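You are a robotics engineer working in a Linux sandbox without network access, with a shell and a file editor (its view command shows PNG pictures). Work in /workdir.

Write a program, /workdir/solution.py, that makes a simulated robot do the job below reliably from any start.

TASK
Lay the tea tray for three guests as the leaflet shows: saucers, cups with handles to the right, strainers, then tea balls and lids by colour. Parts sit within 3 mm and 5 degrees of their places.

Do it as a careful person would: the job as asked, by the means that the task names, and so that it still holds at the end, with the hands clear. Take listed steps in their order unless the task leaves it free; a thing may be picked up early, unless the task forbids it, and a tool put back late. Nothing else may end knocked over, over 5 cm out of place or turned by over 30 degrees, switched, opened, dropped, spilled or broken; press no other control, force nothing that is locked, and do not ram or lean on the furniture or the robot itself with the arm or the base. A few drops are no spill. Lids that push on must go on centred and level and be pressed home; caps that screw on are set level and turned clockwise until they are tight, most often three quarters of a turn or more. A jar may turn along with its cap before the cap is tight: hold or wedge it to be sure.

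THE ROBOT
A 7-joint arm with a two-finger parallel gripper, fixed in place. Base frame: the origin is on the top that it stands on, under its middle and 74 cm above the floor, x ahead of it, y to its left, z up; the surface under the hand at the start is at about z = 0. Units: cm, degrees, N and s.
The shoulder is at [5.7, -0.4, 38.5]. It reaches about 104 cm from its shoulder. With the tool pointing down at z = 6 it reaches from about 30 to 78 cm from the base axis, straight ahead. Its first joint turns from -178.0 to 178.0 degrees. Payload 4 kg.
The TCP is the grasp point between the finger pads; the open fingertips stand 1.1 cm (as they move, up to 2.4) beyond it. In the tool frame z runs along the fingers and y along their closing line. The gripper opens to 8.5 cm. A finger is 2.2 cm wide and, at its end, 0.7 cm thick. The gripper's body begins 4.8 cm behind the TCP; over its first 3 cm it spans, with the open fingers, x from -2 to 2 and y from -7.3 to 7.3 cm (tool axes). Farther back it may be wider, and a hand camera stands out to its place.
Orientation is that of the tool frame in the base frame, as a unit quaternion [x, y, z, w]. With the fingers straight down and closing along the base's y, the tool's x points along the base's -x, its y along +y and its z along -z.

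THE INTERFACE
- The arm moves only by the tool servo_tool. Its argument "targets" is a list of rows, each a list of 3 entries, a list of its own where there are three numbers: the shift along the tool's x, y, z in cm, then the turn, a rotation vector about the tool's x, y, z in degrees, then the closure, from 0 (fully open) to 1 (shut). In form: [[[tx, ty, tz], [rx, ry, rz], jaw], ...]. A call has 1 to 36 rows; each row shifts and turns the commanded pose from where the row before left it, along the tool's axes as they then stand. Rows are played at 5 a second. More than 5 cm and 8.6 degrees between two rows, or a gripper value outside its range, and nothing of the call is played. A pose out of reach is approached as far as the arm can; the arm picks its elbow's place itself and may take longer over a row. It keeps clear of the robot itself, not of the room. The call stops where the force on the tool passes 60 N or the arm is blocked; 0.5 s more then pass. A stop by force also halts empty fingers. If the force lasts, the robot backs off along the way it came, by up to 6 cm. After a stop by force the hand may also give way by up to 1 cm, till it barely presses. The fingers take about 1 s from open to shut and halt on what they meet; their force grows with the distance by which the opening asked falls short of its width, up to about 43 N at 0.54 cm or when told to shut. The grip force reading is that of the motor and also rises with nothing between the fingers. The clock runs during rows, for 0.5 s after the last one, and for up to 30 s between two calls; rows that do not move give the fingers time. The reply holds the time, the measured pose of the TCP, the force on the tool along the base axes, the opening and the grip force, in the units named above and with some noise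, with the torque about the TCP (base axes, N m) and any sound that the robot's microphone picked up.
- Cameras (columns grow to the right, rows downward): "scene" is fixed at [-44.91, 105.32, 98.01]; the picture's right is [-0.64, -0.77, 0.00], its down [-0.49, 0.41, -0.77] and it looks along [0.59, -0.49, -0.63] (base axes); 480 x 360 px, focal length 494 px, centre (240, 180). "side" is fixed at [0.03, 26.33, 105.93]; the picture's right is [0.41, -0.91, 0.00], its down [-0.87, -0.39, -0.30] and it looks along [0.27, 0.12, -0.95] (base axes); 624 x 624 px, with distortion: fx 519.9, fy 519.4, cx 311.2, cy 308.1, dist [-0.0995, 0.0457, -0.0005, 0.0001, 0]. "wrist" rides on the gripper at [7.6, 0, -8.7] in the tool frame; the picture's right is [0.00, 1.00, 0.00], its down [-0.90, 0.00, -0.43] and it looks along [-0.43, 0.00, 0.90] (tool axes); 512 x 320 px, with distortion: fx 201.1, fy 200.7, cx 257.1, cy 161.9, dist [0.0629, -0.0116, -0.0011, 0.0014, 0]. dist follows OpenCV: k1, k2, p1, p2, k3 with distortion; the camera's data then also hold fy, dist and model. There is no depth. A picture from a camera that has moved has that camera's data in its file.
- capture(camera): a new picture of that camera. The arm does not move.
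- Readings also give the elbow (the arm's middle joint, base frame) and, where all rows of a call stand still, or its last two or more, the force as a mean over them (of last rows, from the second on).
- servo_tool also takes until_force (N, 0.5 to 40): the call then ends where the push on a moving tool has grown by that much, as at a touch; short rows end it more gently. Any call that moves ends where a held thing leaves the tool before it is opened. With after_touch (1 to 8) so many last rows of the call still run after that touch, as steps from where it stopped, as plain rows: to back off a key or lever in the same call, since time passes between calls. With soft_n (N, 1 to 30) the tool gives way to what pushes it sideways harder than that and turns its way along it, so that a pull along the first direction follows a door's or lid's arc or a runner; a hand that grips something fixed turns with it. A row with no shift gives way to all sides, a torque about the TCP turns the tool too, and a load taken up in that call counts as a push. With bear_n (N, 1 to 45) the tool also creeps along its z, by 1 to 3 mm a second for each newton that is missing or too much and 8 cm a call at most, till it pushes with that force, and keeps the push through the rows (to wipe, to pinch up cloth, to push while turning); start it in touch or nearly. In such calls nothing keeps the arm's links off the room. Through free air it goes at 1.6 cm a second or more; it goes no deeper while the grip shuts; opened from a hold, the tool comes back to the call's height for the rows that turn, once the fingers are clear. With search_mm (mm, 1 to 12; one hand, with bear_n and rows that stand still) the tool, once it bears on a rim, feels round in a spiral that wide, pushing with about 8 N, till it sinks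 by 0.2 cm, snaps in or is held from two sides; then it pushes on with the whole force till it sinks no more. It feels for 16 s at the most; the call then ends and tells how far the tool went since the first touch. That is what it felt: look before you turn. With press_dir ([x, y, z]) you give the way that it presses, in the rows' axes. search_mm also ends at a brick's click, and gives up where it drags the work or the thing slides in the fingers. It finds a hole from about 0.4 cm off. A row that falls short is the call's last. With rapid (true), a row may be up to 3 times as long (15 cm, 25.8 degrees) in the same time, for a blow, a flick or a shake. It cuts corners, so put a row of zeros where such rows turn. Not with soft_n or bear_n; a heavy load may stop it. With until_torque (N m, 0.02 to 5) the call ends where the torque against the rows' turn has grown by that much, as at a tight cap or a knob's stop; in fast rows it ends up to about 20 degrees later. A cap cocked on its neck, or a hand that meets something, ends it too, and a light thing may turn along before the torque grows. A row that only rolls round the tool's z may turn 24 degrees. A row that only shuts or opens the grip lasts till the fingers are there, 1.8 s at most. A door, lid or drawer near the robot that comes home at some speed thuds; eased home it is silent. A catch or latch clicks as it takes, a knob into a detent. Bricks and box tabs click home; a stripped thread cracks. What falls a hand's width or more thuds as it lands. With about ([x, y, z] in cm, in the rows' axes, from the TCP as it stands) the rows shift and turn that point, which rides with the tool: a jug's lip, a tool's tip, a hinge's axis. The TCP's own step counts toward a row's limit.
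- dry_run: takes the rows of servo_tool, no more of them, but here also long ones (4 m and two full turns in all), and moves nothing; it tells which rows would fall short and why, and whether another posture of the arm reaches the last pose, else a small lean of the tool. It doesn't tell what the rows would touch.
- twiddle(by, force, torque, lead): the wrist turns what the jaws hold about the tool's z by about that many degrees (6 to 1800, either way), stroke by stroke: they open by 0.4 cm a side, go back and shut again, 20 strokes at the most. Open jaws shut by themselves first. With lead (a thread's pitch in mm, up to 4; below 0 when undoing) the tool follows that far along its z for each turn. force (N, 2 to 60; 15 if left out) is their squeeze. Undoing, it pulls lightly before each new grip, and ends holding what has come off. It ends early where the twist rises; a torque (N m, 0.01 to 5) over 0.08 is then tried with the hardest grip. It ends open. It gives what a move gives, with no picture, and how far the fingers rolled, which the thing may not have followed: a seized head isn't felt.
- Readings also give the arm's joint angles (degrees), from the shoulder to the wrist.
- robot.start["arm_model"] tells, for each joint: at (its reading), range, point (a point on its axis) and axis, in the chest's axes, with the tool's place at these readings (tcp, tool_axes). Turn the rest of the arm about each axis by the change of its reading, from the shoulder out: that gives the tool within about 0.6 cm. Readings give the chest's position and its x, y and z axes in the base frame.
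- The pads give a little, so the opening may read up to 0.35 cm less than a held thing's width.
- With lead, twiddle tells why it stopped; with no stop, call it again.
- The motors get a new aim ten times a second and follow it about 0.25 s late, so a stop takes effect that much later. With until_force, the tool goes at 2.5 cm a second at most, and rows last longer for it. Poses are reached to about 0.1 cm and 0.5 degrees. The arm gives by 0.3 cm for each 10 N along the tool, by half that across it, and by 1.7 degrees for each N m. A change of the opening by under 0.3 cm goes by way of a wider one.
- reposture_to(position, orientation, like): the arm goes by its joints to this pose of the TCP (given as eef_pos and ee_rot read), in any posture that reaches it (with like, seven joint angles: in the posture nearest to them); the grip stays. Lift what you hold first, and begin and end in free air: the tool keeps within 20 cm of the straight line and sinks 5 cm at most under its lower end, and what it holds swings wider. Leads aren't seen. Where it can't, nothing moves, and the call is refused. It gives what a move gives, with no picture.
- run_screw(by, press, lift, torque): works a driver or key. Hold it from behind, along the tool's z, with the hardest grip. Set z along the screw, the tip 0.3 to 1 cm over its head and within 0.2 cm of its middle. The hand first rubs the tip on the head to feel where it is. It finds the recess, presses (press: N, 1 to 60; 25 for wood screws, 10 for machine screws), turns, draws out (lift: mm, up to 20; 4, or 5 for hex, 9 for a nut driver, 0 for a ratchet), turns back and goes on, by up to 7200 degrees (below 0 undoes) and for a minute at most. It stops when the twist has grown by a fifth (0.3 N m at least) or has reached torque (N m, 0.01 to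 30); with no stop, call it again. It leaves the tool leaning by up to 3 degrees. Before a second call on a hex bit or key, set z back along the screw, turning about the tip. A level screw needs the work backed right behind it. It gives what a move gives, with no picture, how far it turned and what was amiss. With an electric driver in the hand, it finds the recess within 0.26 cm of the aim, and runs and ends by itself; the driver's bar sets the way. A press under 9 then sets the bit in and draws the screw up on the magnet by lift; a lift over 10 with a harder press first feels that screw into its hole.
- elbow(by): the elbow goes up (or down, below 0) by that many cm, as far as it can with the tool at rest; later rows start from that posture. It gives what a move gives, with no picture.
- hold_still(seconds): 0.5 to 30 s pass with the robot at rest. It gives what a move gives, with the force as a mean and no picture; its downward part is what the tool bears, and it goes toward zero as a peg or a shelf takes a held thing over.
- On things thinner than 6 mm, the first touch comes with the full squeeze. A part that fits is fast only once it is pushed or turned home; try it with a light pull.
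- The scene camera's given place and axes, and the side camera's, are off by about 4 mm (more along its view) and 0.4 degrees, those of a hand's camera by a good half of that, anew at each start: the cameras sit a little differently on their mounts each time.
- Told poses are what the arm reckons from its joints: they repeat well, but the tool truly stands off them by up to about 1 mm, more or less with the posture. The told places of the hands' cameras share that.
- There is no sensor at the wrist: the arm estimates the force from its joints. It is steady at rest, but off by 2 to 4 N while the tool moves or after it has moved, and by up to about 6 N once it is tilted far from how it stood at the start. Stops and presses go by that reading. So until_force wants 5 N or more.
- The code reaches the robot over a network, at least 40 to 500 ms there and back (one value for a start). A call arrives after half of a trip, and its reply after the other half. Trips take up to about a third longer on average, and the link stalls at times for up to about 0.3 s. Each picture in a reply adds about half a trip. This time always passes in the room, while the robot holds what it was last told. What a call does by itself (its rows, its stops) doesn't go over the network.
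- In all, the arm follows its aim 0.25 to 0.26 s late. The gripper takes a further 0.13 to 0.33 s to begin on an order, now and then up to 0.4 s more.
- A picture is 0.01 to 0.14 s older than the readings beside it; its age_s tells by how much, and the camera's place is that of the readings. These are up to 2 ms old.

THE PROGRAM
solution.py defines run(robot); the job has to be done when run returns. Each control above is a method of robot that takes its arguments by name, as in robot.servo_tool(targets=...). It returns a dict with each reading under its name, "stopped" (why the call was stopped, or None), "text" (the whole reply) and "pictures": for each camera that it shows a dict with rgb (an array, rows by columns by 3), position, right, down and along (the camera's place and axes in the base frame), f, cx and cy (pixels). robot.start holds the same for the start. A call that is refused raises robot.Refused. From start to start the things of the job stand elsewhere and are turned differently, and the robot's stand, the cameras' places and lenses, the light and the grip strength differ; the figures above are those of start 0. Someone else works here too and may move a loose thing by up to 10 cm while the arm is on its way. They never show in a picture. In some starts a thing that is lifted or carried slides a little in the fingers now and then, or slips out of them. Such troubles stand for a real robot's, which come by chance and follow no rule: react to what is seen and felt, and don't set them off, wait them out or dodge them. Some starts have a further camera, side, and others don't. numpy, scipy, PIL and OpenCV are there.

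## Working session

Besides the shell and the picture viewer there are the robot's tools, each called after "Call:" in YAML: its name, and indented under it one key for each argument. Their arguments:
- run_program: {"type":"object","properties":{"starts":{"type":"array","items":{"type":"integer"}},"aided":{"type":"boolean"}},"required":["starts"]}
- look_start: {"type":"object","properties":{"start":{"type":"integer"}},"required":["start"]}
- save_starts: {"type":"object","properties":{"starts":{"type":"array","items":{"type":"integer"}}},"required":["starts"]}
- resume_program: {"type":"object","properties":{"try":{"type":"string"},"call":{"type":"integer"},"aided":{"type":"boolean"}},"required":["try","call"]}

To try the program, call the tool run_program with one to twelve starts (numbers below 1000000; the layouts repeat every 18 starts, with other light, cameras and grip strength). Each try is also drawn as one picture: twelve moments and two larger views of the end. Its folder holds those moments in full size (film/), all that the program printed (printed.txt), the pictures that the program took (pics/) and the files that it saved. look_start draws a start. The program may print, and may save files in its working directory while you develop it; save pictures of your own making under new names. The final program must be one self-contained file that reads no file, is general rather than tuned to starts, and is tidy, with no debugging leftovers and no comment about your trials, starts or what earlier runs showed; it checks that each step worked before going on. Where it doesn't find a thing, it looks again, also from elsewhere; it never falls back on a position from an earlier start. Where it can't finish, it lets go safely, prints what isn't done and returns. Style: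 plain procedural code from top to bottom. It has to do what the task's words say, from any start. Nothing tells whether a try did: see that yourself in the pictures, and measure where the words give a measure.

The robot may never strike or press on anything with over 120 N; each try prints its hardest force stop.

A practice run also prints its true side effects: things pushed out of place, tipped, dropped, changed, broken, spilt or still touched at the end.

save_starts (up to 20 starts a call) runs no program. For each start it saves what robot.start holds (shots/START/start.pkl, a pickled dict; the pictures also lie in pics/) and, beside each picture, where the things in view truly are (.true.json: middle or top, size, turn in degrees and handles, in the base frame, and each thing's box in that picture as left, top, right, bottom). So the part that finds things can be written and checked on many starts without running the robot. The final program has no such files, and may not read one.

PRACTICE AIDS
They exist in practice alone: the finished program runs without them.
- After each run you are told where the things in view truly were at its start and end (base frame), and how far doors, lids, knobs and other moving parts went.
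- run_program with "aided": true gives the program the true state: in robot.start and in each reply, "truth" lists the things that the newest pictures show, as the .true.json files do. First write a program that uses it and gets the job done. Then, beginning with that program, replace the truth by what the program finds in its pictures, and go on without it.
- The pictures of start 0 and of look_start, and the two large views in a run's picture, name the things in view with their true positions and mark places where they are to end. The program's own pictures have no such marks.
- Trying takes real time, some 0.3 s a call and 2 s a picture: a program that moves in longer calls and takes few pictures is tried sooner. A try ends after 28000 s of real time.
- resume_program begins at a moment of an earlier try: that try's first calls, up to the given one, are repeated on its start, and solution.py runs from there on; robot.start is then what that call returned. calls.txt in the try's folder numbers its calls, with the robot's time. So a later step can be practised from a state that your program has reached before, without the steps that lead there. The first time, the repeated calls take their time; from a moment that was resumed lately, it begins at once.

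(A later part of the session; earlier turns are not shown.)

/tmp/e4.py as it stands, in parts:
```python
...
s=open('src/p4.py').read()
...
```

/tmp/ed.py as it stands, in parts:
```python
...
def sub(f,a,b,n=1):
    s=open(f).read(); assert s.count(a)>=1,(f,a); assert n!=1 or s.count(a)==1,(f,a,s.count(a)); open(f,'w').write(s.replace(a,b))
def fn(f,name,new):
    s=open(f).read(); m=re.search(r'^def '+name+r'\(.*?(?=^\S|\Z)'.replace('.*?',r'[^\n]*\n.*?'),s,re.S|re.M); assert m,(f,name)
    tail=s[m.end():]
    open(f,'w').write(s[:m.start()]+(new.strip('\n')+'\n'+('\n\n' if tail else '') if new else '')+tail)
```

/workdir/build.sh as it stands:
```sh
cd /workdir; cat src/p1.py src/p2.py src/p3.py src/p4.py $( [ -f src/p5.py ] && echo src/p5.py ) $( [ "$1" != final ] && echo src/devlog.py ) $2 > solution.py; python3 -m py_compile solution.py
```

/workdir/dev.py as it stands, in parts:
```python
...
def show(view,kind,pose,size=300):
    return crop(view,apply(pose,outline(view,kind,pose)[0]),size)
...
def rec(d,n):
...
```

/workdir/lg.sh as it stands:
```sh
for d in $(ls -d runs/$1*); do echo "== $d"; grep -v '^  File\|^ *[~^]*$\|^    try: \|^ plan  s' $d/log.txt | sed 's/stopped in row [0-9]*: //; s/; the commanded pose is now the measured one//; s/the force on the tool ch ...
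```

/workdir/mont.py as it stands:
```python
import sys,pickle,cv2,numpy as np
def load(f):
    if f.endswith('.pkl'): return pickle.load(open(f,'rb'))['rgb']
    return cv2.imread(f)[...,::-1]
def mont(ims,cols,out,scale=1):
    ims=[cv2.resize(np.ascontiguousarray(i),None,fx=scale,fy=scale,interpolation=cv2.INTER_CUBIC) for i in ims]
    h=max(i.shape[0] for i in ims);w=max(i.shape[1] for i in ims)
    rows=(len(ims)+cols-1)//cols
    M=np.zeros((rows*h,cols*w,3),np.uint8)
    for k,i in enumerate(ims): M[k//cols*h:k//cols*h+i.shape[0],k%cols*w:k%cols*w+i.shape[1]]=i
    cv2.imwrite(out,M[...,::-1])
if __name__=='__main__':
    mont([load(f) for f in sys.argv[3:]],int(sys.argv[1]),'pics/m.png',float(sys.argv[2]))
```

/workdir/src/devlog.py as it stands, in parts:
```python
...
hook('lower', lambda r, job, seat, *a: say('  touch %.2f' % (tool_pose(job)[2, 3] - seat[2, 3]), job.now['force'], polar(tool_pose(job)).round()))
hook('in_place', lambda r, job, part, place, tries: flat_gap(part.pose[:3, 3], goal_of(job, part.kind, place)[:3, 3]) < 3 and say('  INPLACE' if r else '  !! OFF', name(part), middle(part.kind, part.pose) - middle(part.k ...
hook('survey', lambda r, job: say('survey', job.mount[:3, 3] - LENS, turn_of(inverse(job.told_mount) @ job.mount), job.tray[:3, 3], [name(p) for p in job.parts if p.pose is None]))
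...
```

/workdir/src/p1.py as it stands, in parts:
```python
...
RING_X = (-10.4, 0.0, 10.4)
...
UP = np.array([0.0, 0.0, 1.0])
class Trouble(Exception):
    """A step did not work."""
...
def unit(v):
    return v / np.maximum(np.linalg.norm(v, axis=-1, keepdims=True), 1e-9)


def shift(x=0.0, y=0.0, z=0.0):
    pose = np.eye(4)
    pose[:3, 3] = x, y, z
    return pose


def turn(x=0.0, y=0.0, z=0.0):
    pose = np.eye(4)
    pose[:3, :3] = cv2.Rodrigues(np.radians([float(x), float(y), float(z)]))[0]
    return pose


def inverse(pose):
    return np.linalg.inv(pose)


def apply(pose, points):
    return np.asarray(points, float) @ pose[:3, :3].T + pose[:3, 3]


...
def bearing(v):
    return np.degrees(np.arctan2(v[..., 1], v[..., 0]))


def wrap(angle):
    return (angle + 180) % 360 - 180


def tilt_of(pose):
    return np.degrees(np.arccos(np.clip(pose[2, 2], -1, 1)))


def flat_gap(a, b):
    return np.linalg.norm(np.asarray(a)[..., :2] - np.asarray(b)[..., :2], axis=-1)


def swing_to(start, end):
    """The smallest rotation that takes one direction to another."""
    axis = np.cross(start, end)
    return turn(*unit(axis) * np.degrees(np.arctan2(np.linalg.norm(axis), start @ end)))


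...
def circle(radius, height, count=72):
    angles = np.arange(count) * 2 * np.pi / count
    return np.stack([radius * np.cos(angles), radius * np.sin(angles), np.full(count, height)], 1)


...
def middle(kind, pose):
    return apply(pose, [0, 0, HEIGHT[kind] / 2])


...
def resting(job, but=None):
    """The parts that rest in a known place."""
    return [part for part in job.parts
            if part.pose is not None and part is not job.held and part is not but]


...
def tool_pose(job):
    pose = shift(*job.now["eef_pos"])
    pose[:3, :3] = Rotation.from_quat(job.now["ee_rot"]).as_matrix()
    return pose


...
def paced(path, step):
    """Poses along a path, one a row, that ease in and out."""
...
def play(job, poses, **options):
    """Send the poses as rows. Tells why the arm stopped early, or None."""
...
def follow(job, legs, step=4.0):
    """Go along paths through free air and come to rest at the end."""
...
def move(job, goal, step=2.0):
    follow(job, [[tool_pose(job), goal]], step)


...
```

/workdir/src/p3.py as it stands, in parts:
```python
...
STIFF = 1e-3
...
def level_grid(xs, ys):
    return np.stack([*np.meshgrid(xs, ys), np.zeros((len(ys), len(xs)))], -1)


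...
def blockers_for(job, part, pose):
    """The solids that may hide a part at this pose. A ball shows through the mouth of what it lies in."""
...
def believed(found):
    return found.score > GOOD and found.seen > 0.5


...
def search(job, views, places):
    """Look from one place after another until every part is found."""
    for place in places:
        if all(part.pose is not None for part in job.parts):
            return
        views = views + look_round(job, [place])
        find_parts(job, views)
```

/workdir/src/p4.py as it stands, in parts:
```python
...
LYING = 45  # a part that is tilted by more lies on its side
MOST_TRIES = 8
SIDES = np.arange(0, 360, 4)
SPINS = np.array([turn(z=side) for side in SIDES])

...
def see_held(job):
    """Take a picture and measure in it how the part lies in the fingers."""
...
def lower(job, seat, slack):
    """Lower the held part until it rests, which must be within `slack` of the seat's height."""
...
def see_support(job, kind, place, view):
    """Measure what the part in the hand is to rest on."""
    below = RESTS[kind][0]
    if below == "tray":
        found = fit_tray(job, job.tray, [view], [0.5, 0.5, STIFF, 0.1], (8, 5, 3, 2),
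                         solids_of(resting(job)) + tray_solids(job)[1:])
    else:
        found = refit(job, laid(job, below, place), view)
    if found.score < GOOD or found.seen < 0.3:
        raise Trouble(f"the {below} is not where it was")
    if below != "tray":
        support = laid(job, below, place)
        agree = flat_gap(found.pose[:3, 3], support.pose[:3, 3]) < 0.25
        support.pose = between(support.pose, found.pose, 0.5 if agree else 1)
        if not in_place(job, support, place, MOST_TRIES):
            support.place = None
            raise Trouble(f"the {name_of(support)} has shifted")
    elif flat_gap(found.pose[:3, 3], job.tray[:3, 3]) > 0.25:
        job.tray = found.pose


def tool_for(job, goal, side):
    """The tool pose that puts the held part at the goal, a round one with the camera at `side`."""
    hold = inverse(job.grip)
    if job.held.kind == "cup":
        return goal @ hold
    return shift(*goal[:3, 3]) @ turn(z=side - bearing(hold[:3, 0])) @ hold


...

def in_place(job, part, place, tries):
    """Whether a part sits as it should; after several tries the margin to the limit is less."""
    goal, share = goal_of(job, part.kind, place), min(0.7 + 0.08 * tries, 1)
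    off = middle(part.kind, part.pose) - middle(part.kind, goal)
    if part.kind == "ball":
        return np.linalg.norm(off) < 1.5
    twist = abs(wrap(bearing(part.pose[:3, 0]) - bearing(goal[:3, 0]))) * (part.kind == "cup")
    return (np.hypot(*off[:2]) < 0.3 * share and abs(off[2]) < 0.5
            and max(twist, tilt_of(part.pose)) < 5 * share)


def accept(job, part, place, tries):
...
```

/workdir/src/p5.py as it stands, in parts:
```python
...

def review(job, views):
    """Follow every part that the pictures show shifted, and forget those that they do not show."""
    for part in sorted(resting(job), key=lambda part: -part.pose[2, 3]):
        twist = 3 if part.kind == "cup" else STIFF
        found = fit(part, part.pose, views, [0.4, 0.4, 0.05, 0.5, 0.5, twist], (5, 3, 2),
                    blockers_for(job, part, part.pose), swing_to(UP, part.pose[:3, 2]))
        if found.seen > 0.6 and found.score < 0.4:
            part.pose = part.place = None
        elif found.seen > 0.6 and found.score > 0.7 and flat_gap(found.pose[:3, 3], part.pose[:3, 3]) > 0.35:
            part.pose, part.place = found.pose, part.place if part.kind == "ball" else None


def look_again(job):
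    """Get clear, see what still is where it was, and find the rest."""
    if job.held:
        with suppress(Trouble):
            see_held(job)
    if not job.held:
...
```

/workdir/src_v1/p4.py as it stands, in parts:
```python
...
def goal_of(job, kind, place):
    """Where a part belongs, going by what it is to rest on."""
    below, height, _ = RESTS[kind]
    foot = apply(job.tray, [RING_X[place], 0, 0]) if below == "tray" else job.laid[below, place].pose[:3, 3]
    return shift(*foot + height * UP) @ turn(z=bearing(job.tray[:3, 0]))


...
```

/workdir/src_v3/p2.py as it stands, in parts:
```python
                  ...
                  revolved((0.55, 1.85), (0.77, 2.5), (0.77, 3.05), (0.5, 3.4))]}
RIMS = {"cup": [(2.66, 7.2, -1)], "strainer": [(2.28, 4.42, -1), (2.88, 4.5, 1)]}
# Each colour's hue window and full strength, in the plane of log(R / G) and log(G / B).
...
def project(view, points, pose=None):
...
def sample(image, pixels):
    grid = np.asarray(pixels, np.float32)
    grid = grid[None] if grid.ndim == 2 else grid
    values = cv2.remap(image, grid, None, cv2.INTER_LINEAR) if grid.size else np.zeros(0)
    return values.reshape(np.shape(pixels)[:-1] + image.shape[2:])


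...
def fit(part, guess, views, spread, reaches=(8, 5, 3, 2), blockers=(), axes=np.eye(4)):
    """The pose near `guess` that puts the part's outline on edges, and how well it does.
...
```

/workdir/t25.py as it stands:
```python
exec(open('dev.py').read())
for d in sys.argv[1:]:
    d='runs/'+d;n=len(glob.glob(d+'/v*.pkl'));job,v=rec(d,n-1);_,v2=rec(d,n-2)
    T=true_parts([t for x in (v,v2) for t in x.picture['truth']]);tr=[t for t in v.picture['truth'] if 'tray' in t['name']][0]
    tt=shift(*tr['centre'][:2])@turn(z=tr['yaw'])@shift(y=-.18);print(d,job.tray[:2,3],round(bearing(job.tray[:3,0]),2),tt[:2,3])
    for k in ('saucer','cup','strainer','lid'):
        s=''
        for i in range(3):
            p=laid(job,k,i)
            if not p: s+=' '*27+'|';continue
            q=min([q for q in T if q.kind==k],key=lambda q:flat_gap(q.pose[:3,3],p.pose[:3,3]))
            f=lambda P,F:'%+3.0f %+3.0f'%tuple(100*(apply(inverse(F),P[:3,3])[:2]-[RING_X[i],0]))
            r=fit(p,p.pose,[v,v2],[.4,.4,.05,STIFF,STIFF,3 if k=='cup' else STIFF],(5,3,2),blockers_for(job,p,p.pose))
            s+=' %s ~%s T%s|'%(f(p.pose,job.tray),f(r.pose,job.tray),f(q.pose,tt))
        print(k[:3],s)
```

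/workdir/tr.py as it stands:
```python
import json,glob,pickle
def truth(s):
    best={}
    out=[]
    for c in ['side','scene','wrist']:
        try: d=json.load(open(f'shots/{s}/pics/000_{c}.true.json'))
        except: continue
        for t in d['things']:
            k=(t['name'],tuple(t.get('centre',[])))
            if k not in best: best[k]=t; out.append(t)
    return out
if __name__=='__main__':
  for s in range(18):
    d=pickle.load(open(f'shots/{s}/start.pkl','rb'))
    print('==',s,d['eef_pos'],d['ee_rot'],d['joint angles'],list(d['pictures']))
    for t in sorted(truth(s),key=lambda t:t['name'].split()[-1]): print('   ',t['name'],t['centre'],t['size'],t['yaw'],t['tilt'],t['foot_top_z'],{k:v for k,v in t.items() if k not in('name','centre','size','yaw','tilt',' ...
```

View /workdir/pics/m.png

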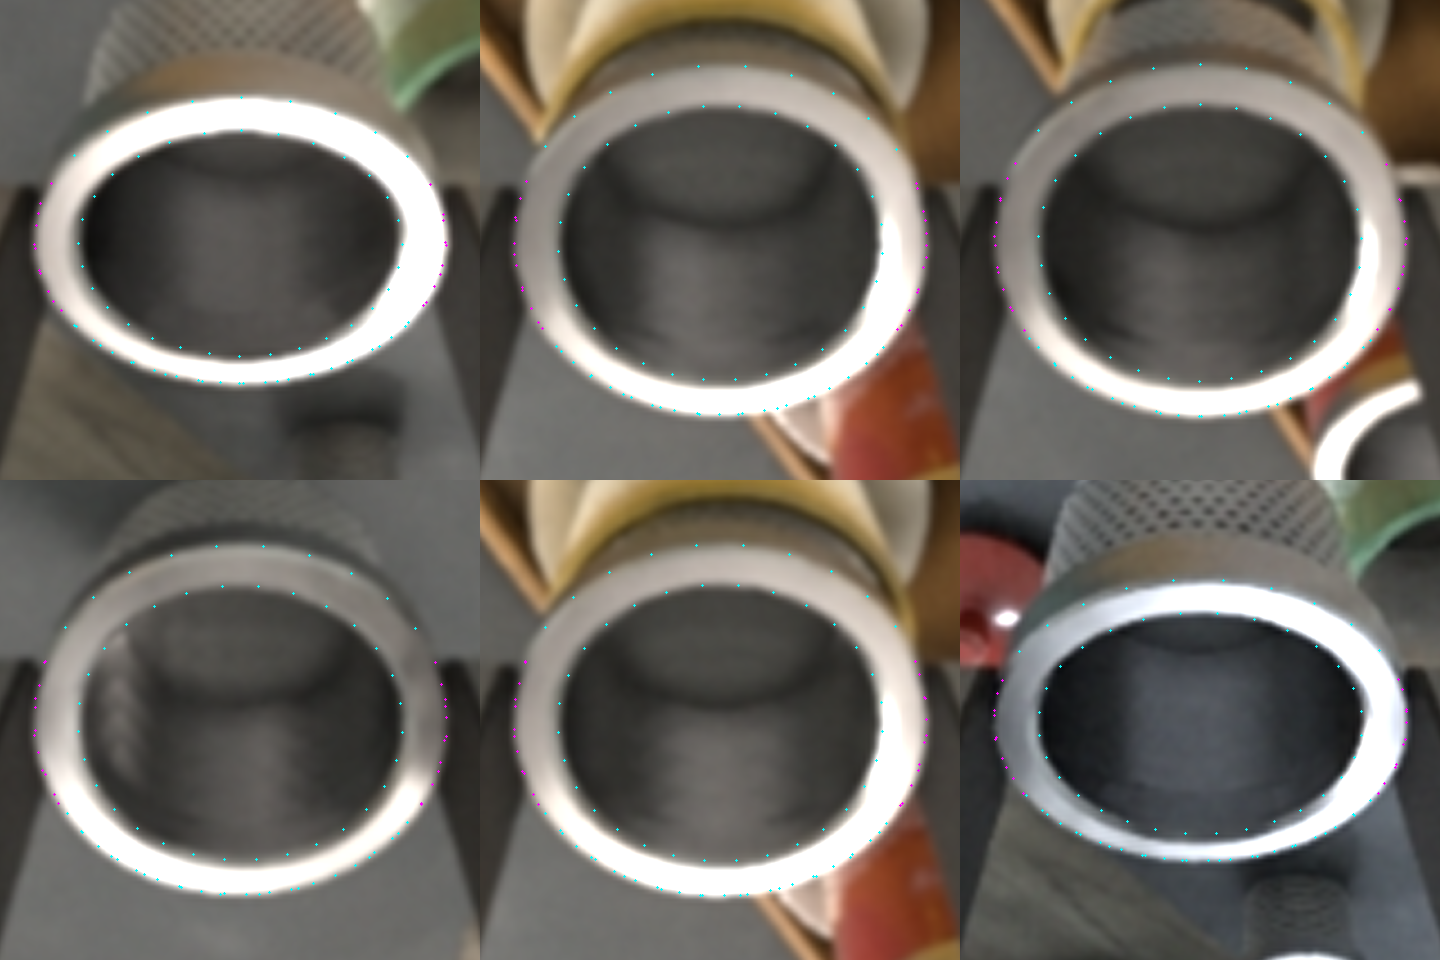

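```bash
cd /workdir && cat > t28.py <<'E'
exec(open('dev.py').read())
H,F=[],[]
for d in sorted(sum([glob.glob('runs/%s*'%a) for a in sys.argv[1:]],[])):
    log=open(d+'/log.txt').read();import re
    hov=[int(x) for x in re.findall(r'refit  strainer v(\d+)',log)];c=0
    for n in range(8,len(glob.glob(d+'/v*.pkl'))):
        p=pickle.load(open(f'{d}/v{n:03d}.pkl','rb'))
        held=any(h and k=='strainer' for k,_,q,h in p['parts'])
        if not (held or n in hov): continue
        job,v=rec(d,n);ts=[t for t in p['truth'] if 'strainer' in t['name']]
        if not ts or c>26: continue
        t=min(ts,key=lambda t:flat_gap(v.tool[:3,3],t['centre']))
        if t['tilt']>1 or flat_gap(v.tool[:3,3],t['centre'])>4: continue
        guess=shift(*t['centre'])@shift(z=-2.25);axes=swing_to(v.tool[:3,2],-UP)@v.tool;c+=1
        if held: H.append((v.unloaded,guess,axes))
        elif not job.held: F.append((v,guess,axes))
print(len(H),len(F));part=SimpleNamespace(kind='strainer',colour=None)
for ri,hi,ro,ho in [(2.28,4.42,2.88,4.5),(2.3,4.5,2.88,4.5),(2.33,4.5,2.88,4.5),(2.3,4.5,2.85,4.5),(2.3,4.46,2.88,4.5),(2.3,4.5,2.9,4.45),(2.33,4.46,2.88,4.5),(2.3,4.55,2.88,4.5)]:
    RIMS['strainer']=[(ri,hi,-1),(ro,ho,1)];out=[]
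    for S,sp in ((H,[.5,.2,.4,STIFF,STIFF,STIFF]),(F,[.7,.7,.05,STIFF,STIFF,STIFF])):
        A=np.array([[*ax[:3,:3].T@(f.pose[:3,3]-g[:3,3]),f.score] for v,g,ax in S for f in [fit(part,g,[v],sp,(7,4,2,2),(),ax)]]);out+=[A.mean(0).round(3)*100]
    print(ri,hi,ro,ho,*out)
E
python3 t28.py 019 022
```

```text
76 60
2.28 4.42 2.88 4.5 [-6.2  2.  -1.6 87. ] [-1.5 -0.7 -3.5 87.6]
2.3 4.5 2.88 4.5 [-6.2  2.  -1.8 86.4] [-1.4 -0.3 -3.  90.1]
2.33 4.5 2.88 4.5 [-7.4  1.9 -1.1 87.9] [-2.4 -0.3 -1.9 90.9]
2.3 4.5 2.85 4.5 [-1.5  1.9 -6.4 86.6] [ 0.4 -0.5 -5.6 89.3]
2.3 4.46 2.88 4.5 [-6.8  2.  -1.1 87.1] [-1.7 -0.4 -2.9 90. ]
2.3 4.5 2.9 4.45 [-10.6   2.    0.2  85.6] [-4.2 -0.3 -1.4 89. ]
2.33 4.46 2.88 4.5 [-9.   1.9  0.2 87.6] [-3.2 -0.3 -1.6 90.9]
2.3 4.55 2.88 4.5 [-6.1  2.  -2.1 86. ] [-1.2 -0.3 -2.9 89.5]
```

```bash
cd /workdir && cat > /tmp/e1.py <<'E'
exec(open('/tmp/ed.py').read())
sub('src/p2.py','[(2.28, 4.42, -1), (2.88, 4.5, 1)]','[(2.31, 4.5, -1), (2.85, 4.5, 1)]')
fn('src/p4.py','in_place','''def in_place(job, part, place, tries):
    """Whether a part sits as it should; after several tries the margin to the limits is less."""
    goal = goal_of(job, part.kind, place)
    off = middle(part.kind, part.pose) - middle(part.kind, goal)
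    if part.kind == "ball":
        return np.linalg.norm(off) < 1.5
    from_ring = flat_gap(middle(part.kind, part.pose), apply(job.tray, [RING_X[place], 0, 0]))
    twist = abs(wrap(bearing(part.pose[:3, 0]) - bearing(goal[:3, 0]))) * (part.kind == "cup")
    return (from_ring < min(OFF_RING[part.kind] + 0.035 * tries, 0.3) and abs(off[2]) < 0.5
            and max(twist, tilt_of(part.pose)) < min(3.3 + 0.35 * tries, 5))
''')
sub('src/p4.py','''MOST_TRIES = 8
''','''MOST_TRIES = 8
OFF_RING = {"saucer": 0.14, "cup": 0.15, "strainer": 0.18, "lid": 0.21}  # passes at the first try
''')
fn('src/p5.py','review','''def review(job, views):
    """Follow every part that the pictures show shifted, and forget those that they do not show."""
    sound = set()  # where the top of a stack is in its place, so is the rest
    for part in sorted(resting(job), key=lambda part: -part.pose[2, 3]):
        if part.place in sound:
            continue
        twist = 3 if part.kind == "cup" else STIFF
        found = fit(part, part.pose, views, [0.4, 0.4, 0.05, 0.5, 0.5, twist], (5, 3, 2),
                    blockers_for(job, part, part.pose), swing_to(UP, part.pose[:3, 2]))
        shifted = flat_gap(found.pose[:3, 3], part.pose[:3, 3]) > 0.35
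        if found.seen > 0.6 and found.score < 0.4:
            part.pose = part.place = None
        elif found.seen > 0.6 and found.score > 0.7 and shifted:
            part.pose, part.place = found.pose, part.place if part.kind == "ball" else None
        elif believed(found) and part.place is not None and part.kind != "ball":
            sound.add(part.place)
''')
sub('src/devlog.py',"middle(part.kind, part.pose) - middle(part.kind, goal_of(job, part.kind, place))","apply(inverse(job.tray), middle(part.kind, part.pose))[:2] - [RING_X[place], 0]")
E
python3 /tmp/e1.py; sh build.sh dev
```

```text
(no output)
```

Call:
run_program:
  starts: [9,14,5,1]
  aided: true

```text
start 9: the program ran to its end; ended at 564 s after 296 calls; force stops 0; side effects: none; picture: runs/027_start9/film.png
truly, at the start (base frame, cm): bamboo tea tray middle [37.8, 40.0, 2.4], turned -90.0 degrees; saucer middle [58.4, 71.9, 1.0], turned 21.0 degrees; yellow tea cup middle [32.6, 3.5, 4.5], turned -92.0 degrees; tea strainer middle [32.3, 17.5, 3.2], turned -90.0 degrees; yellow tea ball middle [21.3, 59.0, 2.4], turned -90.0 degrees; yellow cup lid middle [11.3, 52.2, 1.7], turned 71.0 degrees; saucer middle [29.3, 75.0, 1.9], turned -90.0 degrees; red tea cup middle [42.3, 16.2, 4.5], turned -90.0 degrees; tea strainer middle [22.3, 23.6, 3.2], turned 93.0 degrees; red tea ball middle [20.0, 63.3, 2.2], turned -61.0 degrees; red cup lid middle [20.9, 32.4, 2.6], turned -105.0 degrees; saucer middle [40.3, 63.5, 1.9], turned -90.0 degrees; green tea cup middle [46.0, 2.4, 4.5], turned -147.0 degrees; tea strainer middle [21.4, 6.7, 3.2], turned 39.0 degrees; green tea ball middle [32.8, 60.5, 2.2], turned 81.0 degrees; green cup lid middle [25.4, 50.1, 2.6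], turned -70.0 degrees
truly, at the end (base frame, cm): bamboo tea tray middle [37.8, 40.0, 2.4], turned -90.0 degrees; saucer middle [37.6, 29.7, 2.5], turned 1.0 degrees; yellow tea cup middle [37.7, 49.3, 5.9], turned -89.0 degrees; tea strainer middle [37.6, 40.1, 8.1], turned -78.0 degrees; yellow tea ball middle [37.7, 50.8, 7.6], turned -107.0 degrees; yellow cup lid middle [37.6, 50.7, 11.4], turned 47.0 degrees; saucer middle [37.6, 40.1, 2.5], turned -161.0 degrees; red tea cup middle [37.7, 38.9, 5.9], turned -89.0 degrees; tea strainer middle [37.6, 50.6, 8.1], turned 95.0 degrees; red tea ball middle [37.7, 40.3, 7.6], turned -85.0 degrees; red cup lid middle [37.6, 40.2, 11.4], turned -117.0 degrees; saucer middle [37.6, 50.5, 2.5], turned -178.0 degrees; green tea cup middle [37.8, 28.5, 5.9], turned -89.0 degrees; tea strainer middle [37.7, 29.8, 8.1], turned -69.0 degrees; green tea ball middle [37.7, 29.9, 7.6], turned 56.0 degrees; green cup lid middle [37.6, 29.8, 11.4], turned -92.0 degrees
The tray is laid.

start 14: the program ran to its end; ended at 706 s after 315 calls; force stops 0; side effects: none; picture: runs/027_start14/film.png
truly, at the start (base frame, cm): bamboo tea tray middle [37.8, 30.0, 2.4], turned -90.0 degrees; saucer middle [41.8, 65.0, 1.9], turned -90.0 degrees; yellow tea cup middle [25.0, -15.3, 2.3], turned 147.0 degrees; tea strainer middle [33.1, 2.2, 3.2], turned -175.0 degrees; yellow tea ball middle [15.9, 50.1, 2.2], turned 99.0 degrees; yellow cup lid middle [23.8, 25.7, 2.6], turned 95.0 degrees; saucer middle [29.3, 65.0, 1.9], turned -90.0 degrees; red tea cup middle [42.3, 6.2, 4.5], turned -90.0 degrees; tea strainer middle [22.3, 9.0, 3.2], turned -90.0 degrees; red tea ball middle [16.7, 56.4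, 2.2], turned 173.0 degrees; red cup lid middle [20.4, 16.8, 2.6], turned -80.0 degrees; saucer middle [40.3, 53.5, 1.9], turned -90.0 degrees; green tea cup middle [48.5, -10.5, 4.5], turned 17.0 degrees; tea strainer middle [23.3, 0.1, 3.2], turned 110.0 degrees; green tea ball middle [27.0, 56.0, 2.2], turned -97.0 degrees; green cup lid middle [18.3, 37.6, 2.6], turned -180.0 degrees
truly, at the end (base frame, cm): bamboo tea tray middle [37.8, 30.0, 2.4], turned -90.0 degrees; saucer middle [37.6, 19.7, 2.5], turned -155.0 degrees; yellow tea cup middle [37.7, 39.4, 5.9], turned -90.0 degrees; tea strainer middle [37.6, 40.7, 8.1], turned -128.0 degrees; yellow cup lid middle [37.5, 40.6, 11.4], turned 95.0 degrees; saucer middle [37.6, 40.5, 2.5], turned -158.0 degrees; red tea cup middle [37.6, 28.9, 5.9], turned -90.0 degrees; tea strainer middle [37.7, 30.1, 8.1], turned -158.0 degrees; red cup lid middle [37.6, 30.1, 11.4], turned -85.0 degrees; saucer middle [37.7, 30.1, 2.5], turned -158.0 degrees; green tea cup middle [37.7, 18.4, 5.9], turned -90.0 degrees; tea strainer middle [37.7, 19.7, 8.1], turned 142.0 degrees; green tea ball middle [37.8, 19.8, 7.6], turned -133.0 degrees; green cup lid middle [37.7, 19.7, 11.4], turned 140.0 degrees; tea board middle [31.8, 30.0, 0.7], turned -90.0 degrees; tea leaflet middle [58.8, 30.0, 13.3], turned -90.0 degrees
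Looking again: there is no clear way for the hand.
The tray is laid.

start 5: the program ran to its end; ended at 514 s after 277 calls; force stops 0; side effects: none; picture: runs/027_start5/film.png
truly, at the start (base frame, cm): bamboo tea tray middle [37.8, 40.0, 2.4], turned -90.0 degrees; saucer middle [41.8, 75.0, 1.9], turned -90.0 degrees; yellow tea cup middle [33.6, 7.7, 4.5], turned -100.0 degrees; tea strainer middle [32.3, 17.5, 3.2], turned -90.0 degrees; yellow tea ball middle [11.1, 59.7, 1.3], turned -111.0 degrees; yellow cup lid middle [26.4, 41.8, 2.6], turned -88.0 degrees; saucer middle [29.3, 75.0, 1.9], turned -90.0 degrees; red tea cup middle [42.3, 16.2, 4.5], turned -90.0 degrees; tea strainer middle [21.3, 24.2, 3.2], turned -132.0 degrees; red tea ball middle [19.0, 64.4, 2.2], turned 124.0 degrees; red cup lid middle [14.1, 36.4, 2.2], turned 79.0 degrees; saucer middle [40.3, 63.5, 1.9], turned -90.0 degrees; green tea cup middle [42.3, 5.2, 4.5], turned -90.0 degrees; tea strainer middle [23.1, 8.8, 3.2], turned 122.0 degrees; green tea ball middle [31.3, 61.6, 2.2], turned -139.0 degrees; green cup lid middle [24.1, 55.3, 2.6], turned -104.0 degrees
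truly, at the end (base frame, cm): bamboo tea tray middle [37.8, 40.0, 2.4], turned -90.0 degrees; saucer middle [37.6, 29.7, 2.5], turned -159.0 degrees; yellow tea cup middle [37.8, 49.2, 5.9], turned -89.0 degrees; tea strainer middle [37.7, 40.1, 8.1], turned -78.0 degrees; yellow tea ball middle [37.8, 50.6, 7.6], turned -139.0 degrees; yellow cup lid middle [37.8, 50.5, 11.4], turned -97.0 degrees; saucer middle [37.6, 40.1, 2.5], turned -163.0 degrees; red tea cup middle [37.8, 38.8, 5.9], turned -89.0 degrees; tea strainer middle [37.8, 50.5, 8.1], turned -132.0 degrees; red tea ball middle [37.7, 40.1, 7.6], turned 95.0 degrees; red cup lid middle [37.6, 40.1, 11.4], turned 50.0 degrees; saucer middle [37.6, 50.5, 2.5], turned -154.0 degrees; green tea cup middle [37.7, 28.4, 5.9], turned -89.0 degrees; tea strainer middle [37.7, 29.8, 8.1], turned 139.0 degrees; green tea ball middle [37.7, 29.8, 7.6], turned -164.0 degrees; green cup lid middle [37.7, 29.8, 11.4], turned -132.0 degrees
The tray is laid.

start 1: the program ran to its end; ended at 693 s after 294 calls; force stops 0; side effects: none; picture: runs/027_start1/film.png
truly, at the start (base frame, cm): bamboo tea tray middle [37.8, 40.0, 2.4], turned -90.0 degrees; saucer middle [41.8, 75.0, 1.9], turned -90.0 degrees; yellow tea cup middle [31.1, 4.4, 4.5], turned -6.0 degrees; tea strainer middle [31.1, 18.8, 3.2], turned 171.0 degrees; yellow tea ball middle [11.6, 52.7, 1.3], turned 172.0 degrees; yellow cup lid middle [12.6, 41.1, 1.7], turned 69.0 degrees; saucer middle [29.3, 75.0, 1.9], turned -90.0 degrees; red tea cup middle [42.3, 16.2, 4.5], turned -90.0 degrees; tea strainer middle [22.3, 19.0, 3.2], turned -90.0 degrees; red tea ball middle [11.4, 68.5, 1.3], turned -87.0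 degrees; red cup lid middle [14.1, 28.8, 2.2], turned 7.0 degrees; saucer middle [40.3, 63.5, 1.9], turned -90.0 degrees; green tea cup middle [44.0, -0.4, 4.5], turned -23.0 degrees; tea strainer middle [21.3, 9.5, 3.2], turned -90.0 degrees; green tea ball middle [25.7, 61.6, 2.2], turned 101.0 degrees; green cup lid middle [22.8, 50.0, 2.6], turned -90.0 degrees
truly, at the end (base frame, cm): bamboo tea tray middle [37.8, 40.0, 2.4], turned -90.0 degrees; saucer middle [37.6, 29.7, 2.5], turned -156.0 degrees; yellow tea cup middle [37.6, 49.4, 5.9], turned -89.0 degrees; tea strainer middle [37.4, 50.6, 8.1], turned -174.0 degrees; yellow tea ball middle [37.5, 50.7, 7.6], turned 148.0 degrees; yellow cup lid middle [37.4, 50.6, 11.4], turned 47.0 degrees; saucer middle [37.6, 40.1, 2.5], turned -160.0 degrees; red tea cup middle [37.6, 38.8, 5.9], turned -90.0 degrees; tea strainer middle [37.6, 40.1, 8.1], turned -86.0 degrees; red tea ball middle [37.7, 40.3, 7.6], turned -119.0 degrees; red cup lid middle [37.6, 40.1, 11.4], turned -18.0 degrees; saucer middle [37.6, 50.5, 2.5], turned -154.0 degrees; green tea cup middle [37.6, 28.4, 5.9], turned -89.0 degrees; tea strainer middle [37.6, 29.7, 8.1], turned -122.0 degrees; green tea ball middle [37.7, 29.9, 7.6], turned 73.0 degrees; green cup lid middle [37.5, 29.7, 11.4], turned -118.0 degrees
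The tray is laid.
```

```bash
cd /workdir; python3 res.py 027; python3 t25.py 027_start9 027_start14 027_start5 027_start1; sh lg.sh 027 | grep "!!\|==\|\*\*\|ASIDE\|PUTAWAY\|spare\|found" | cut -c1-170
```

```text
027_start1 sa 0.10 0.10 0.10 | cu 0.25(+1) 0.05(+0) 0.07(+1) | st 0.30 0.10 0.10 | ba 0.32 0.31 0.31 | li 0.30 0.10 0.16 | laid 15 t 692.7 cpu 27 !! 3
027_start14 sa 0.10 0.13 0.10 | cu 0.26(+0) 0.15(+0) 0.09(+0) | st 0.30 0.13 0.13 | ba 0.40 0.13 0.27 | li 0.23 0.10 0.13 | laid 15 t 705.8 cpu 64 !! 3
027_start5 sa 0.10 0.10 0.10 | cu 0.17(+1) 0.17(+1) 0.08(+1) | st 0.21 0.13 0.22 | ba 0.27 0.13 0.22 | li 0.21 0.10 0.22 | laid 15 t 514.4 cpu 26 !! 2
027_start9 sa 0.10 0.10 0.10 | cu 0.16(+1) 0.16(+1) 0.22(+1) | st 0.20 0.10 0.22 | ba 0.41 0.31 0.31 | li 0.30 0.20 0.20 | laid 15 t 563.7 cpu 26 !! 4
runs/027_start9 [37.6  40.12] -89.86 [37.62 40.  ]
sau   -4  -5 ~ -7  +0 T-10  -2|  -2  -3 ~ -6  +0 T-10  -2|  +0  -5 ~ -6  +2 T-10  -2|
cup   -8  +2 ~-16  +5 T-15  +6|  -4  +5 ~-41  +8 T-15  +6| -10  +6 ~-11 +18 T-15 +16|
str  -17  -3 ~-17  -3 T-20  -2|  -5  -7 ~ -5  -7 T-10  -2| -17  +2 ~-17  +2 T-20  +8|
lid  -20  -4 ~-20  -3 T-30  -2| -20  +5 ~-18  +2 T-20  -2| -20  -2 ~-18  -0 T-20  -2|
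runs/027_start14 [37.53 29.99] -90.06 [37.62 30.  ]
sau   -1  -5 ~ -4  -0 T-10  -2|  -0  +3 ~ -2  +7 T-10  +8|  -2  -3 ~ -4  +4 T-10  -2|
cup   -2  -4 ~-20  -1 T-25  +8|  -8  -8 ~-41  +2 T-15  -2|  +4 +11 ~ -5 +10 T -5  +8|
str  -22  -6 ~-22  -6 T-30  -2|  -3 +10 ~ -3 +10 T-10  +8|  -8 +16 ~ -8 +16 T-10  +8|
lid  -22  -5 ~-17  -8 T-20 -12| -10  +5 ~ -9  -1 T-10  -2|  -8  +8 ~-11  +7 T-10  +8|
runs/027_start5 [37.61 40.12] -89.76 [37.62 40.  ]
sau   +2  +4 ~ -0  +8 T-10  -2|  +1  -3 ~ -0  +3 T-10  -2|  +0  -4 ~ -4  -0 T-10  -2|
cup   +8  +9 ~ -7 +20 T -5 +16|  -1 +12 ~-37 +17 T -5 +16|  -3  +1 ~ -4  +9 T -5  +6|
str   -4 +14 ~ -4 +14 T-10 +18| -10  +9 ~-10  +9 T-10  +8| -11  +2 ~-11  +2 T-20  +8|
lid   -3 +22 ~ -1 +21 T-10 +18|  -8  +8 ~ -8  +3 T-10  -2| -10  +5 ~-12  +5 T-20  +8|
runs/027_start1 [37.54 40.13] -89.86 [37.62 40.  ]
sau   -4  -3 ~ -6  +1 T-10  -2|  -2  -2 ~ -5  +1 T-10  -2|  -3  -6 ~ -6  +2 T-10  -2|
cup  -11  +0 ~-18  -2 T-25  -4|  +1  -4 ~-37  -3 T -5  -2|  -1  -8 ~ -4 -13 T -5  -4|
str  -15 -22 ~-15 -22 T-20 -22|  +0  -4 ~ +0  -4 T-10  -2|  -1 -11 ~ -1 -11 T-10  -2|
lid  -16 -15 ~-12 -19 T-20 -22|  -4  -1 ~ +2  -5 T-10  -2|  -1 -14 ~ -1 -16 T-10 -12|
== runs/027_start1
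 !! OFF yellow cup [-0.15 -0.04] tilt 0.4 yaw 0.8
 !! OFF yellow lid [-0.2 -0.19] tilt 0.5 
 !! OFF yellow lid [-0.2 -0.19] tilt 0.5 
 found [] v91
== runs/027_start14
!! travel: there is no clear way for the hand
 found [] v14
ASIDE yellow cup
 PUTAWAY yellow cup
 spare [39.76 -3.9 0.9 ] tilt 0 cost [0.16] [ -8. 33. 9. 56. 58. -39.]
 found [] v34
 !! OFF strainer [-0.23 0.05] tilt 0.9 
 !! OFF yellow lid [-0.25 -0.03] tilt 0.6 
 found [] v98
== runs/027_start5
 !! OFF strainer [-0.02 0.19] tilt 1.1 
 !! OFF yellow lid [-0.04 0.23] tilt 0.2 
 found [] v86
== runs/027_start9
 !! OFF strainer [-0.22 0.05] tilt 0.9 
 !! OFF strainer [-0.04 0.25] tilt 0.8 
 !! OFF strainer [-0.06 0.24] tilt 0.8 
 !! OFF yellow lid [-0.24 -0.04] tilt 0.4 
 found [] v92
```

View /workdir/runs/027_start14/film.png

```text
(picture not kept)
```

```bash
cd /workdir && python3 -c "
import json
for f in ('shots/9/pics/000_side.true.json','shots/14/pics/000_scene.true.json'):
    J=json.load(open(f));L=J if isinstance(J,list) else J.get('things',J)
    print([ (k if not isinstance(k,dict) else k['name']) for k in L][:30]);print([t for t in L if 'tray' in t['name'] or 'board' in t['name'] or 'leaflet' in t['name']])
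" | cut -c1-900; cat > t29.py <<'E'
exec(open('dev.py').read())
d='runs/027_start9';job,_=rec(d,30);ims=[]
T=shift(37.8,40.0,0.9)@turn(z=-90);k=40
for n,z in ((0,0.6),(0,3.0),(1,0.6),(2,3.0)):
    j,v=rec(d,n);v.pose=v.tool@job.mount
    P=level_grid(np.arange(-18,18,1/k),np.arange(7,-7,-1/k))+[0,0,z]
    im=np.clip(sample(v.picture['rgb'].astype(np.float32),project(v,apply(T,P)))*1.5,0,255).astype(np.uint8).copy()
    px=lambda x,y:(int(round((x+18)*k)),int(round((7-y)*k)))
    cv2.rectangle(im,px(-16.25,5.75),px(16.25,-5.75),(0,255,255),1)
    for x in RING_X:
        for r in (2.525,3.075): cv2.circle(im,px(x,0),int(r*k),(0,255,255),1)
    ims.append(im)
mont(ims[:3],1,'pics/m.png')
E
python3 t29.py
```

```text
['bamboo tea tray', 'saucer', 'yellow tea cup', 'tea strainer', 'yellow tea ball', 'yellow cup lid', 'saucer', 'red tea cup', 'tea strainer', 'red tea ball', 'red cup lid', 'saucer', 'green tea cup', 'tea strainer', 'green tea ball', 'green cup lid']
[{'name': 'bamboo tea tray', 'centre': [37.8, 40.0, 2.4], 'size': [32.5, 11.5, 3.0], 'yaw': -90.0, 'tilt': 0, 'foot_top_z': [0.9, 3.9], 'box': [206, 193, 370, 288]}]
['bamboo tea tray', 'saucer', 'yellow tea cup', 'tea strainer', 'yellow tea ball', 'yellow cup lid', 'saucer', 'red tea cup', 'tea strainer', 'red tea ball', 'red cup lid', 'saucer', 'green tea cup', 'tea strainer', 'green tea ball', 'green cup lid']
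[{'name': 'bamboo tea tray', 'centre': [37.8, 30.0, 2.4], 'size': [32.5, 11.5, 3.0], 'yaw': -90.0, 'tilt': 0, 'foot_top_z': [0.9, 3.9], 'box': [178, 122, 283, 205]}]
```

View /workdir/pics/m.png

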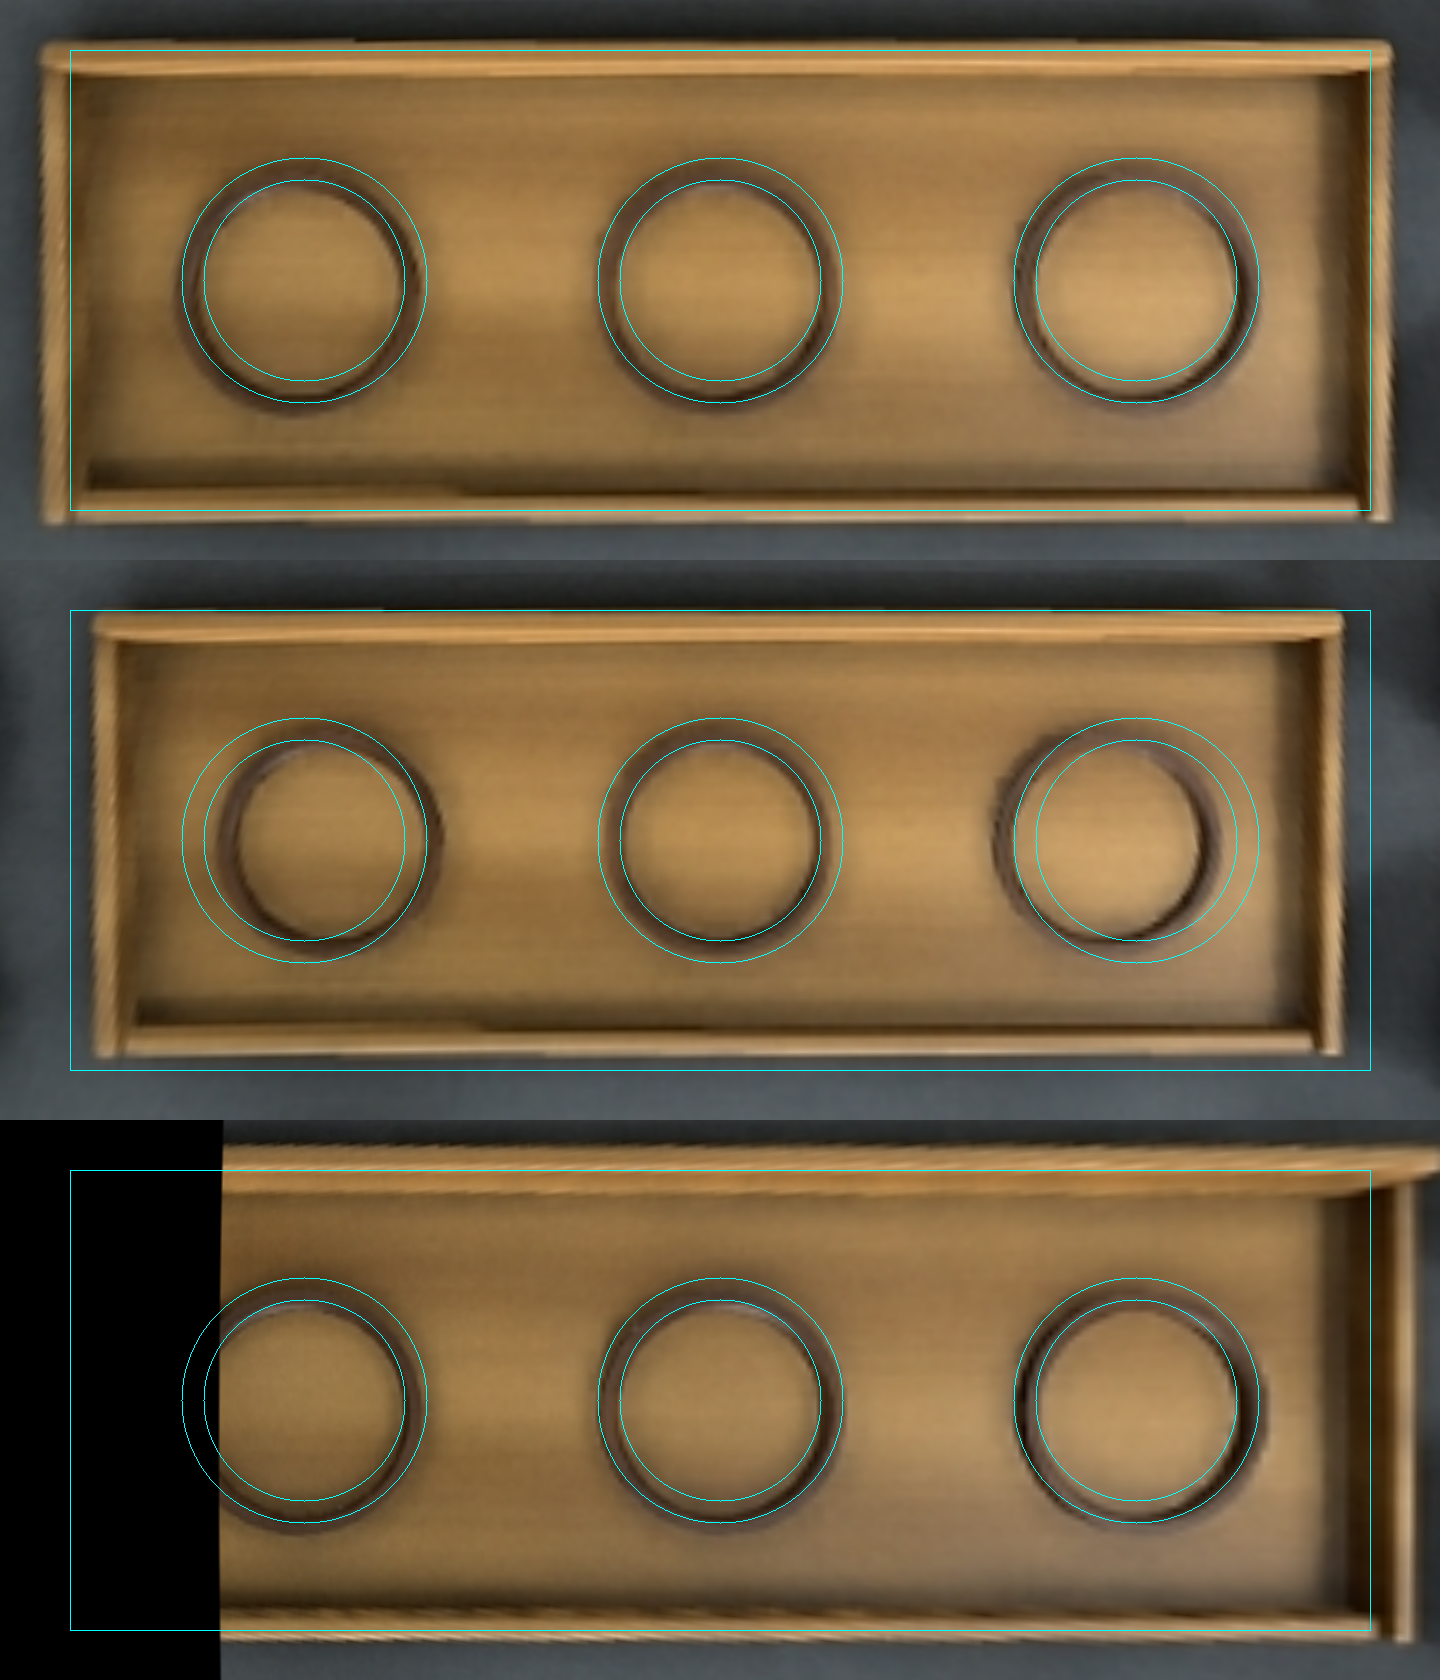

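```bash
cd /workdir && cat > t26.py <<'E'
import re,glob,sys,numpy as np
np.set_printoptions(precision=0,suppress=True,linewidth=170)
R={}
for d in sorted(sum([glob.glob('runs/%s*'%a) for a in sys.argv[1:]],[])):
    L=open(d+'/log.txt').read().split('\n');V=lambda s:np.array(s.split(),float)
    for i,l in enumerate(L):
        m=re.match(r'  touch (\S+) \[(.*?)\] \[(.*?)\]',l)
        if not m or not re.search('INPLACE|OFF',L[i+2]) or not re.search('INPLACE|tray',L[i-2]): continue
        k=re.search(r'(saucer|cup|strainer|lid) v',L[i+1])[1];p=V(m[3]);G=lambda l:V(re.search(r'\[(.*?)\]',l)[1])[:2]
        dd=V(re.search(r' d \[(.*?)\]',L[i+1])[1])[:2];dd=np.array([-dd[1],dd[0]])
        if k=='saucer': sup=ds=np.zeros(2)
        else: sup=G(L[i-2]);ds=V(re.search(r' d \[(.*?)\]',L[i-3])[1])[:2];ds=np.array([-ds[1],ds[0]])
        goal=sup-np.clip(sup/2,-.06,.06);end=G(L[i+2])
        R.setdefault(k,[]).append(np.r_[100*np.r_[ds,sup,goal,end-dd-goal,dd,end],p[0],p[0]+p[3]+90,100*float(m[1])])
print('supportmove support goal toolerr drift end az cam(tray) touch')
for k in R:
    A=np.array(R[k]);print(k,len(A),'mean',A.mean(0),'sd',A.std(0))
for k in ('strainer','lid'): print(np.array(R[k]).round().astype(int))
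E
python3 t26.py 027
```

```text
supportmove support goal toolerr drift end az cam(tray) touch
saucer 12 mean [ 0.  0.  0.  0.  0.  0.  1. -6. -1.  3.  0. -4. 51. 90. 10.] sd [0. 0. 0. 0. 0. 0. 2. 3. 3. 3. 2. 4. 8. 3. 4.]
cup 12 mean [-3.  2. -1. -3. -1. -1. -1.  2. -3. -3. -5. -2. 49. 49.  4.] sd [ 2.  3.  2.  3.  1.  1.  5.  5.  4.  4.  6.  6.  8. 39.  2.]
strainer 13 mean [  3.   6.  -4.   1.  -2.   1.  -6.   4.  -1.   0.  -9.   5.  48. 125.   2.] sd [ 3.  5.  6.  7.  3.  3.  6.  4.  7.  9.  7. 10.  8. 30. 13.]
lid 13 mean [ -2.  -4. -10.  -1.  -6.  -1.  -5.   5.  -3.  -4. -13.  -0.  50. 140.  -0.] sd [ 2.  4.  7. 11.  5.  7.  4.  4.  4.  4.  8. 11.  8.  8.  7.]
[[  0   5 -11   0  -6   0  -9   0   1 -11 -13 -11  58 150  14]
 [  6   5   1  -4   0  -2  -3   9   4  -6   1   1  52 142   9]
 [  5   9  -1  -8   0  -4   3   2  -6  -8  -3 -10  43  90   7]
 [  4   5  -2  -4  -1  -2 -13   3  -9   4 -23   5  52 142  -8]
 [  2   2  -8  -8  -4  -4   1   6   2   4  -1   6  43  78  -4]
 [  5   7   4  11   2   6  -3   5  -5   1  -6  11  32 122   5]
 [  1   7   8   9   4   4   0  12  -6   2  -2  19  58 146  -2]
 [ -1   5  -1  12   0   6 -12   7   1  -2 -12  11  52 142  14]
 [  6   9  -3   1  -2   0  -5   2  -4   3 -10   5  43 133  11]
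 [  4   4  -8   2  -4   1 -12   6  -6  -2 -22   5  58 150   7]
 [  2   4  -4   5  -2   2   1  -1  -2  -7  -3  -6  52 143  10]
 [ -4   0 -13  -4  -7  -2 -15   2  18  25  -4  25  42  54 -35]
 [  6  20 -10   6  -5   3  -6  -1  -2   0 -13   2  43 134  -1]]
[[ -2  -8 -13 -18  -7 -12 -10  -2  -3  -5 -20 -19  58 150  -2]
 [ -3  -8 -15 -22  -9 -16  -9  11   2 -10 -16 -15  58 150  -7]
 [ -2  -9   0  -4   0  -2   3   7  -7  -6  -4  -1  52 142   5]
 [  0  -5  -1 -11   0  -6  -2   3   1 -12  -1 -14  43 134  -5]
 [ -5  -7 -22  -6 -16  -3  -3   0  -6   0 -25  -3  52 141  -7]
 [ -2   4  -3  10  -2   5  -8   5  -1  -5 -10   5  44 134   7]
 [ -4   7  -8  16  -4  10  -5   4   1  -6  -8   8  32 122  -4]
 [  4  -4  -4  14  -2   8   1  11  -3   4  -4  23  58 146   3]
 [  0  -5 -10   9  -5   4  -7   8   4  -4  -8   8  52 142  16]
 [ -4  -4 -11   2  -6   1  -4   4  -1   0 -10   5  43 134   3]
 [  1  -6 -17  -3 -11  -2  -6   5  -7  -7 -24  -4  58 150  -3]
 [ -3  -5  -5  -7  -2  -4 -10  12  -8  -4 -20   5  52 142  -1]
 [ -5  -5 -17   2 -11   1  -3   0  -6  -3 -20  -2  43 134  -7]]
```

```bash
cd /workdir && grep -n "HOVER  strainer" -A3 runs/027_start9/log.txt | head -5 | cut -c1-120; cat > /tmp/x.py <<'E'
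def experiment(job):
    part=job.held;goal=goal_of(job,'strainer',0);side=bearing(tool_pose(job)[:3,0]);see_held(job)
    seat=tool_for(job,goal,side)
    def e(): return '%s'%((100*(apply(inverse(job.tray),tool_pose(job)[:3,3])-apply(inverse(job.tray),seat[:3,3]))).round().astype(int))
    for k in range(9):
        above=shift(z=5.05)@seat
        move(job,shift(*-7*unit(seat[:3,0]*[1,1,0]))@shift(z=1)@above);follow(job,[[tool_pose(job),shift(z=1)@above,above]],2);s='above'+e()
        move(job,shift(z=4.05)@seat,.4);s+=' over'+e()
        if k%3==0:
            lower(job,seat,.5);s+=' touch'+e()
        else:
            near=shift(z=.5)@seat;play(job,paced([tool_pose(job),near],.25)+[near],until_force=6);s+=' near'+e()
            if k%3==2:
                play(job,[shift(z=.3)@seat]*2,until_force=6);s+=' again'+e()
                play(job,[shift(z=.15)@seat]*2,until_force=6);s+=' again'+e()
            st=play(job,paced([tool_pose(job),shift(z=-.9)@seat],.1),until_force=6);s+=' touch'+e()
        job.now=job.robot.hold_still(seconds=1);print(k,s,'rest',e(),job.now['force'])
        move(job,above,.5)
    raise Trouble('end')
E
python3 resume.py 027_start9 $(grep "HOVER  strainer" -A7 runs/027_start9/log.txt | grep held | sed -n 3p | sed 's/.*held v\([0-9]*\).*/\1/') /tmp/x.py
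```

```text
59:HOVER  strainer [22.3 23.7  0.9] polar [55. 29.  7.  1.  0.  0.] t 240.5
60-  refit  strainer v38 s0.90/1.00 d [-0.01  0.01  0.05] err [-0.02  0.09 -0.  ] tilt 0.0/0
61-  held v39 s0.85/1.00 0.91 d [-0.03  0.01  0.  ] [-0. -0. -0.] err [0.02 0.1  0.04] tilt 0.6/0 gap 5.71 27.5
62-  held v40 s0.85/1.00 0.90 d [0.01 0.   0.26] [-0. -0. -0.] err [-0.06  0.07  0.05] tilt 0.4/1 gap 5.67 26.7
--
call 129
```

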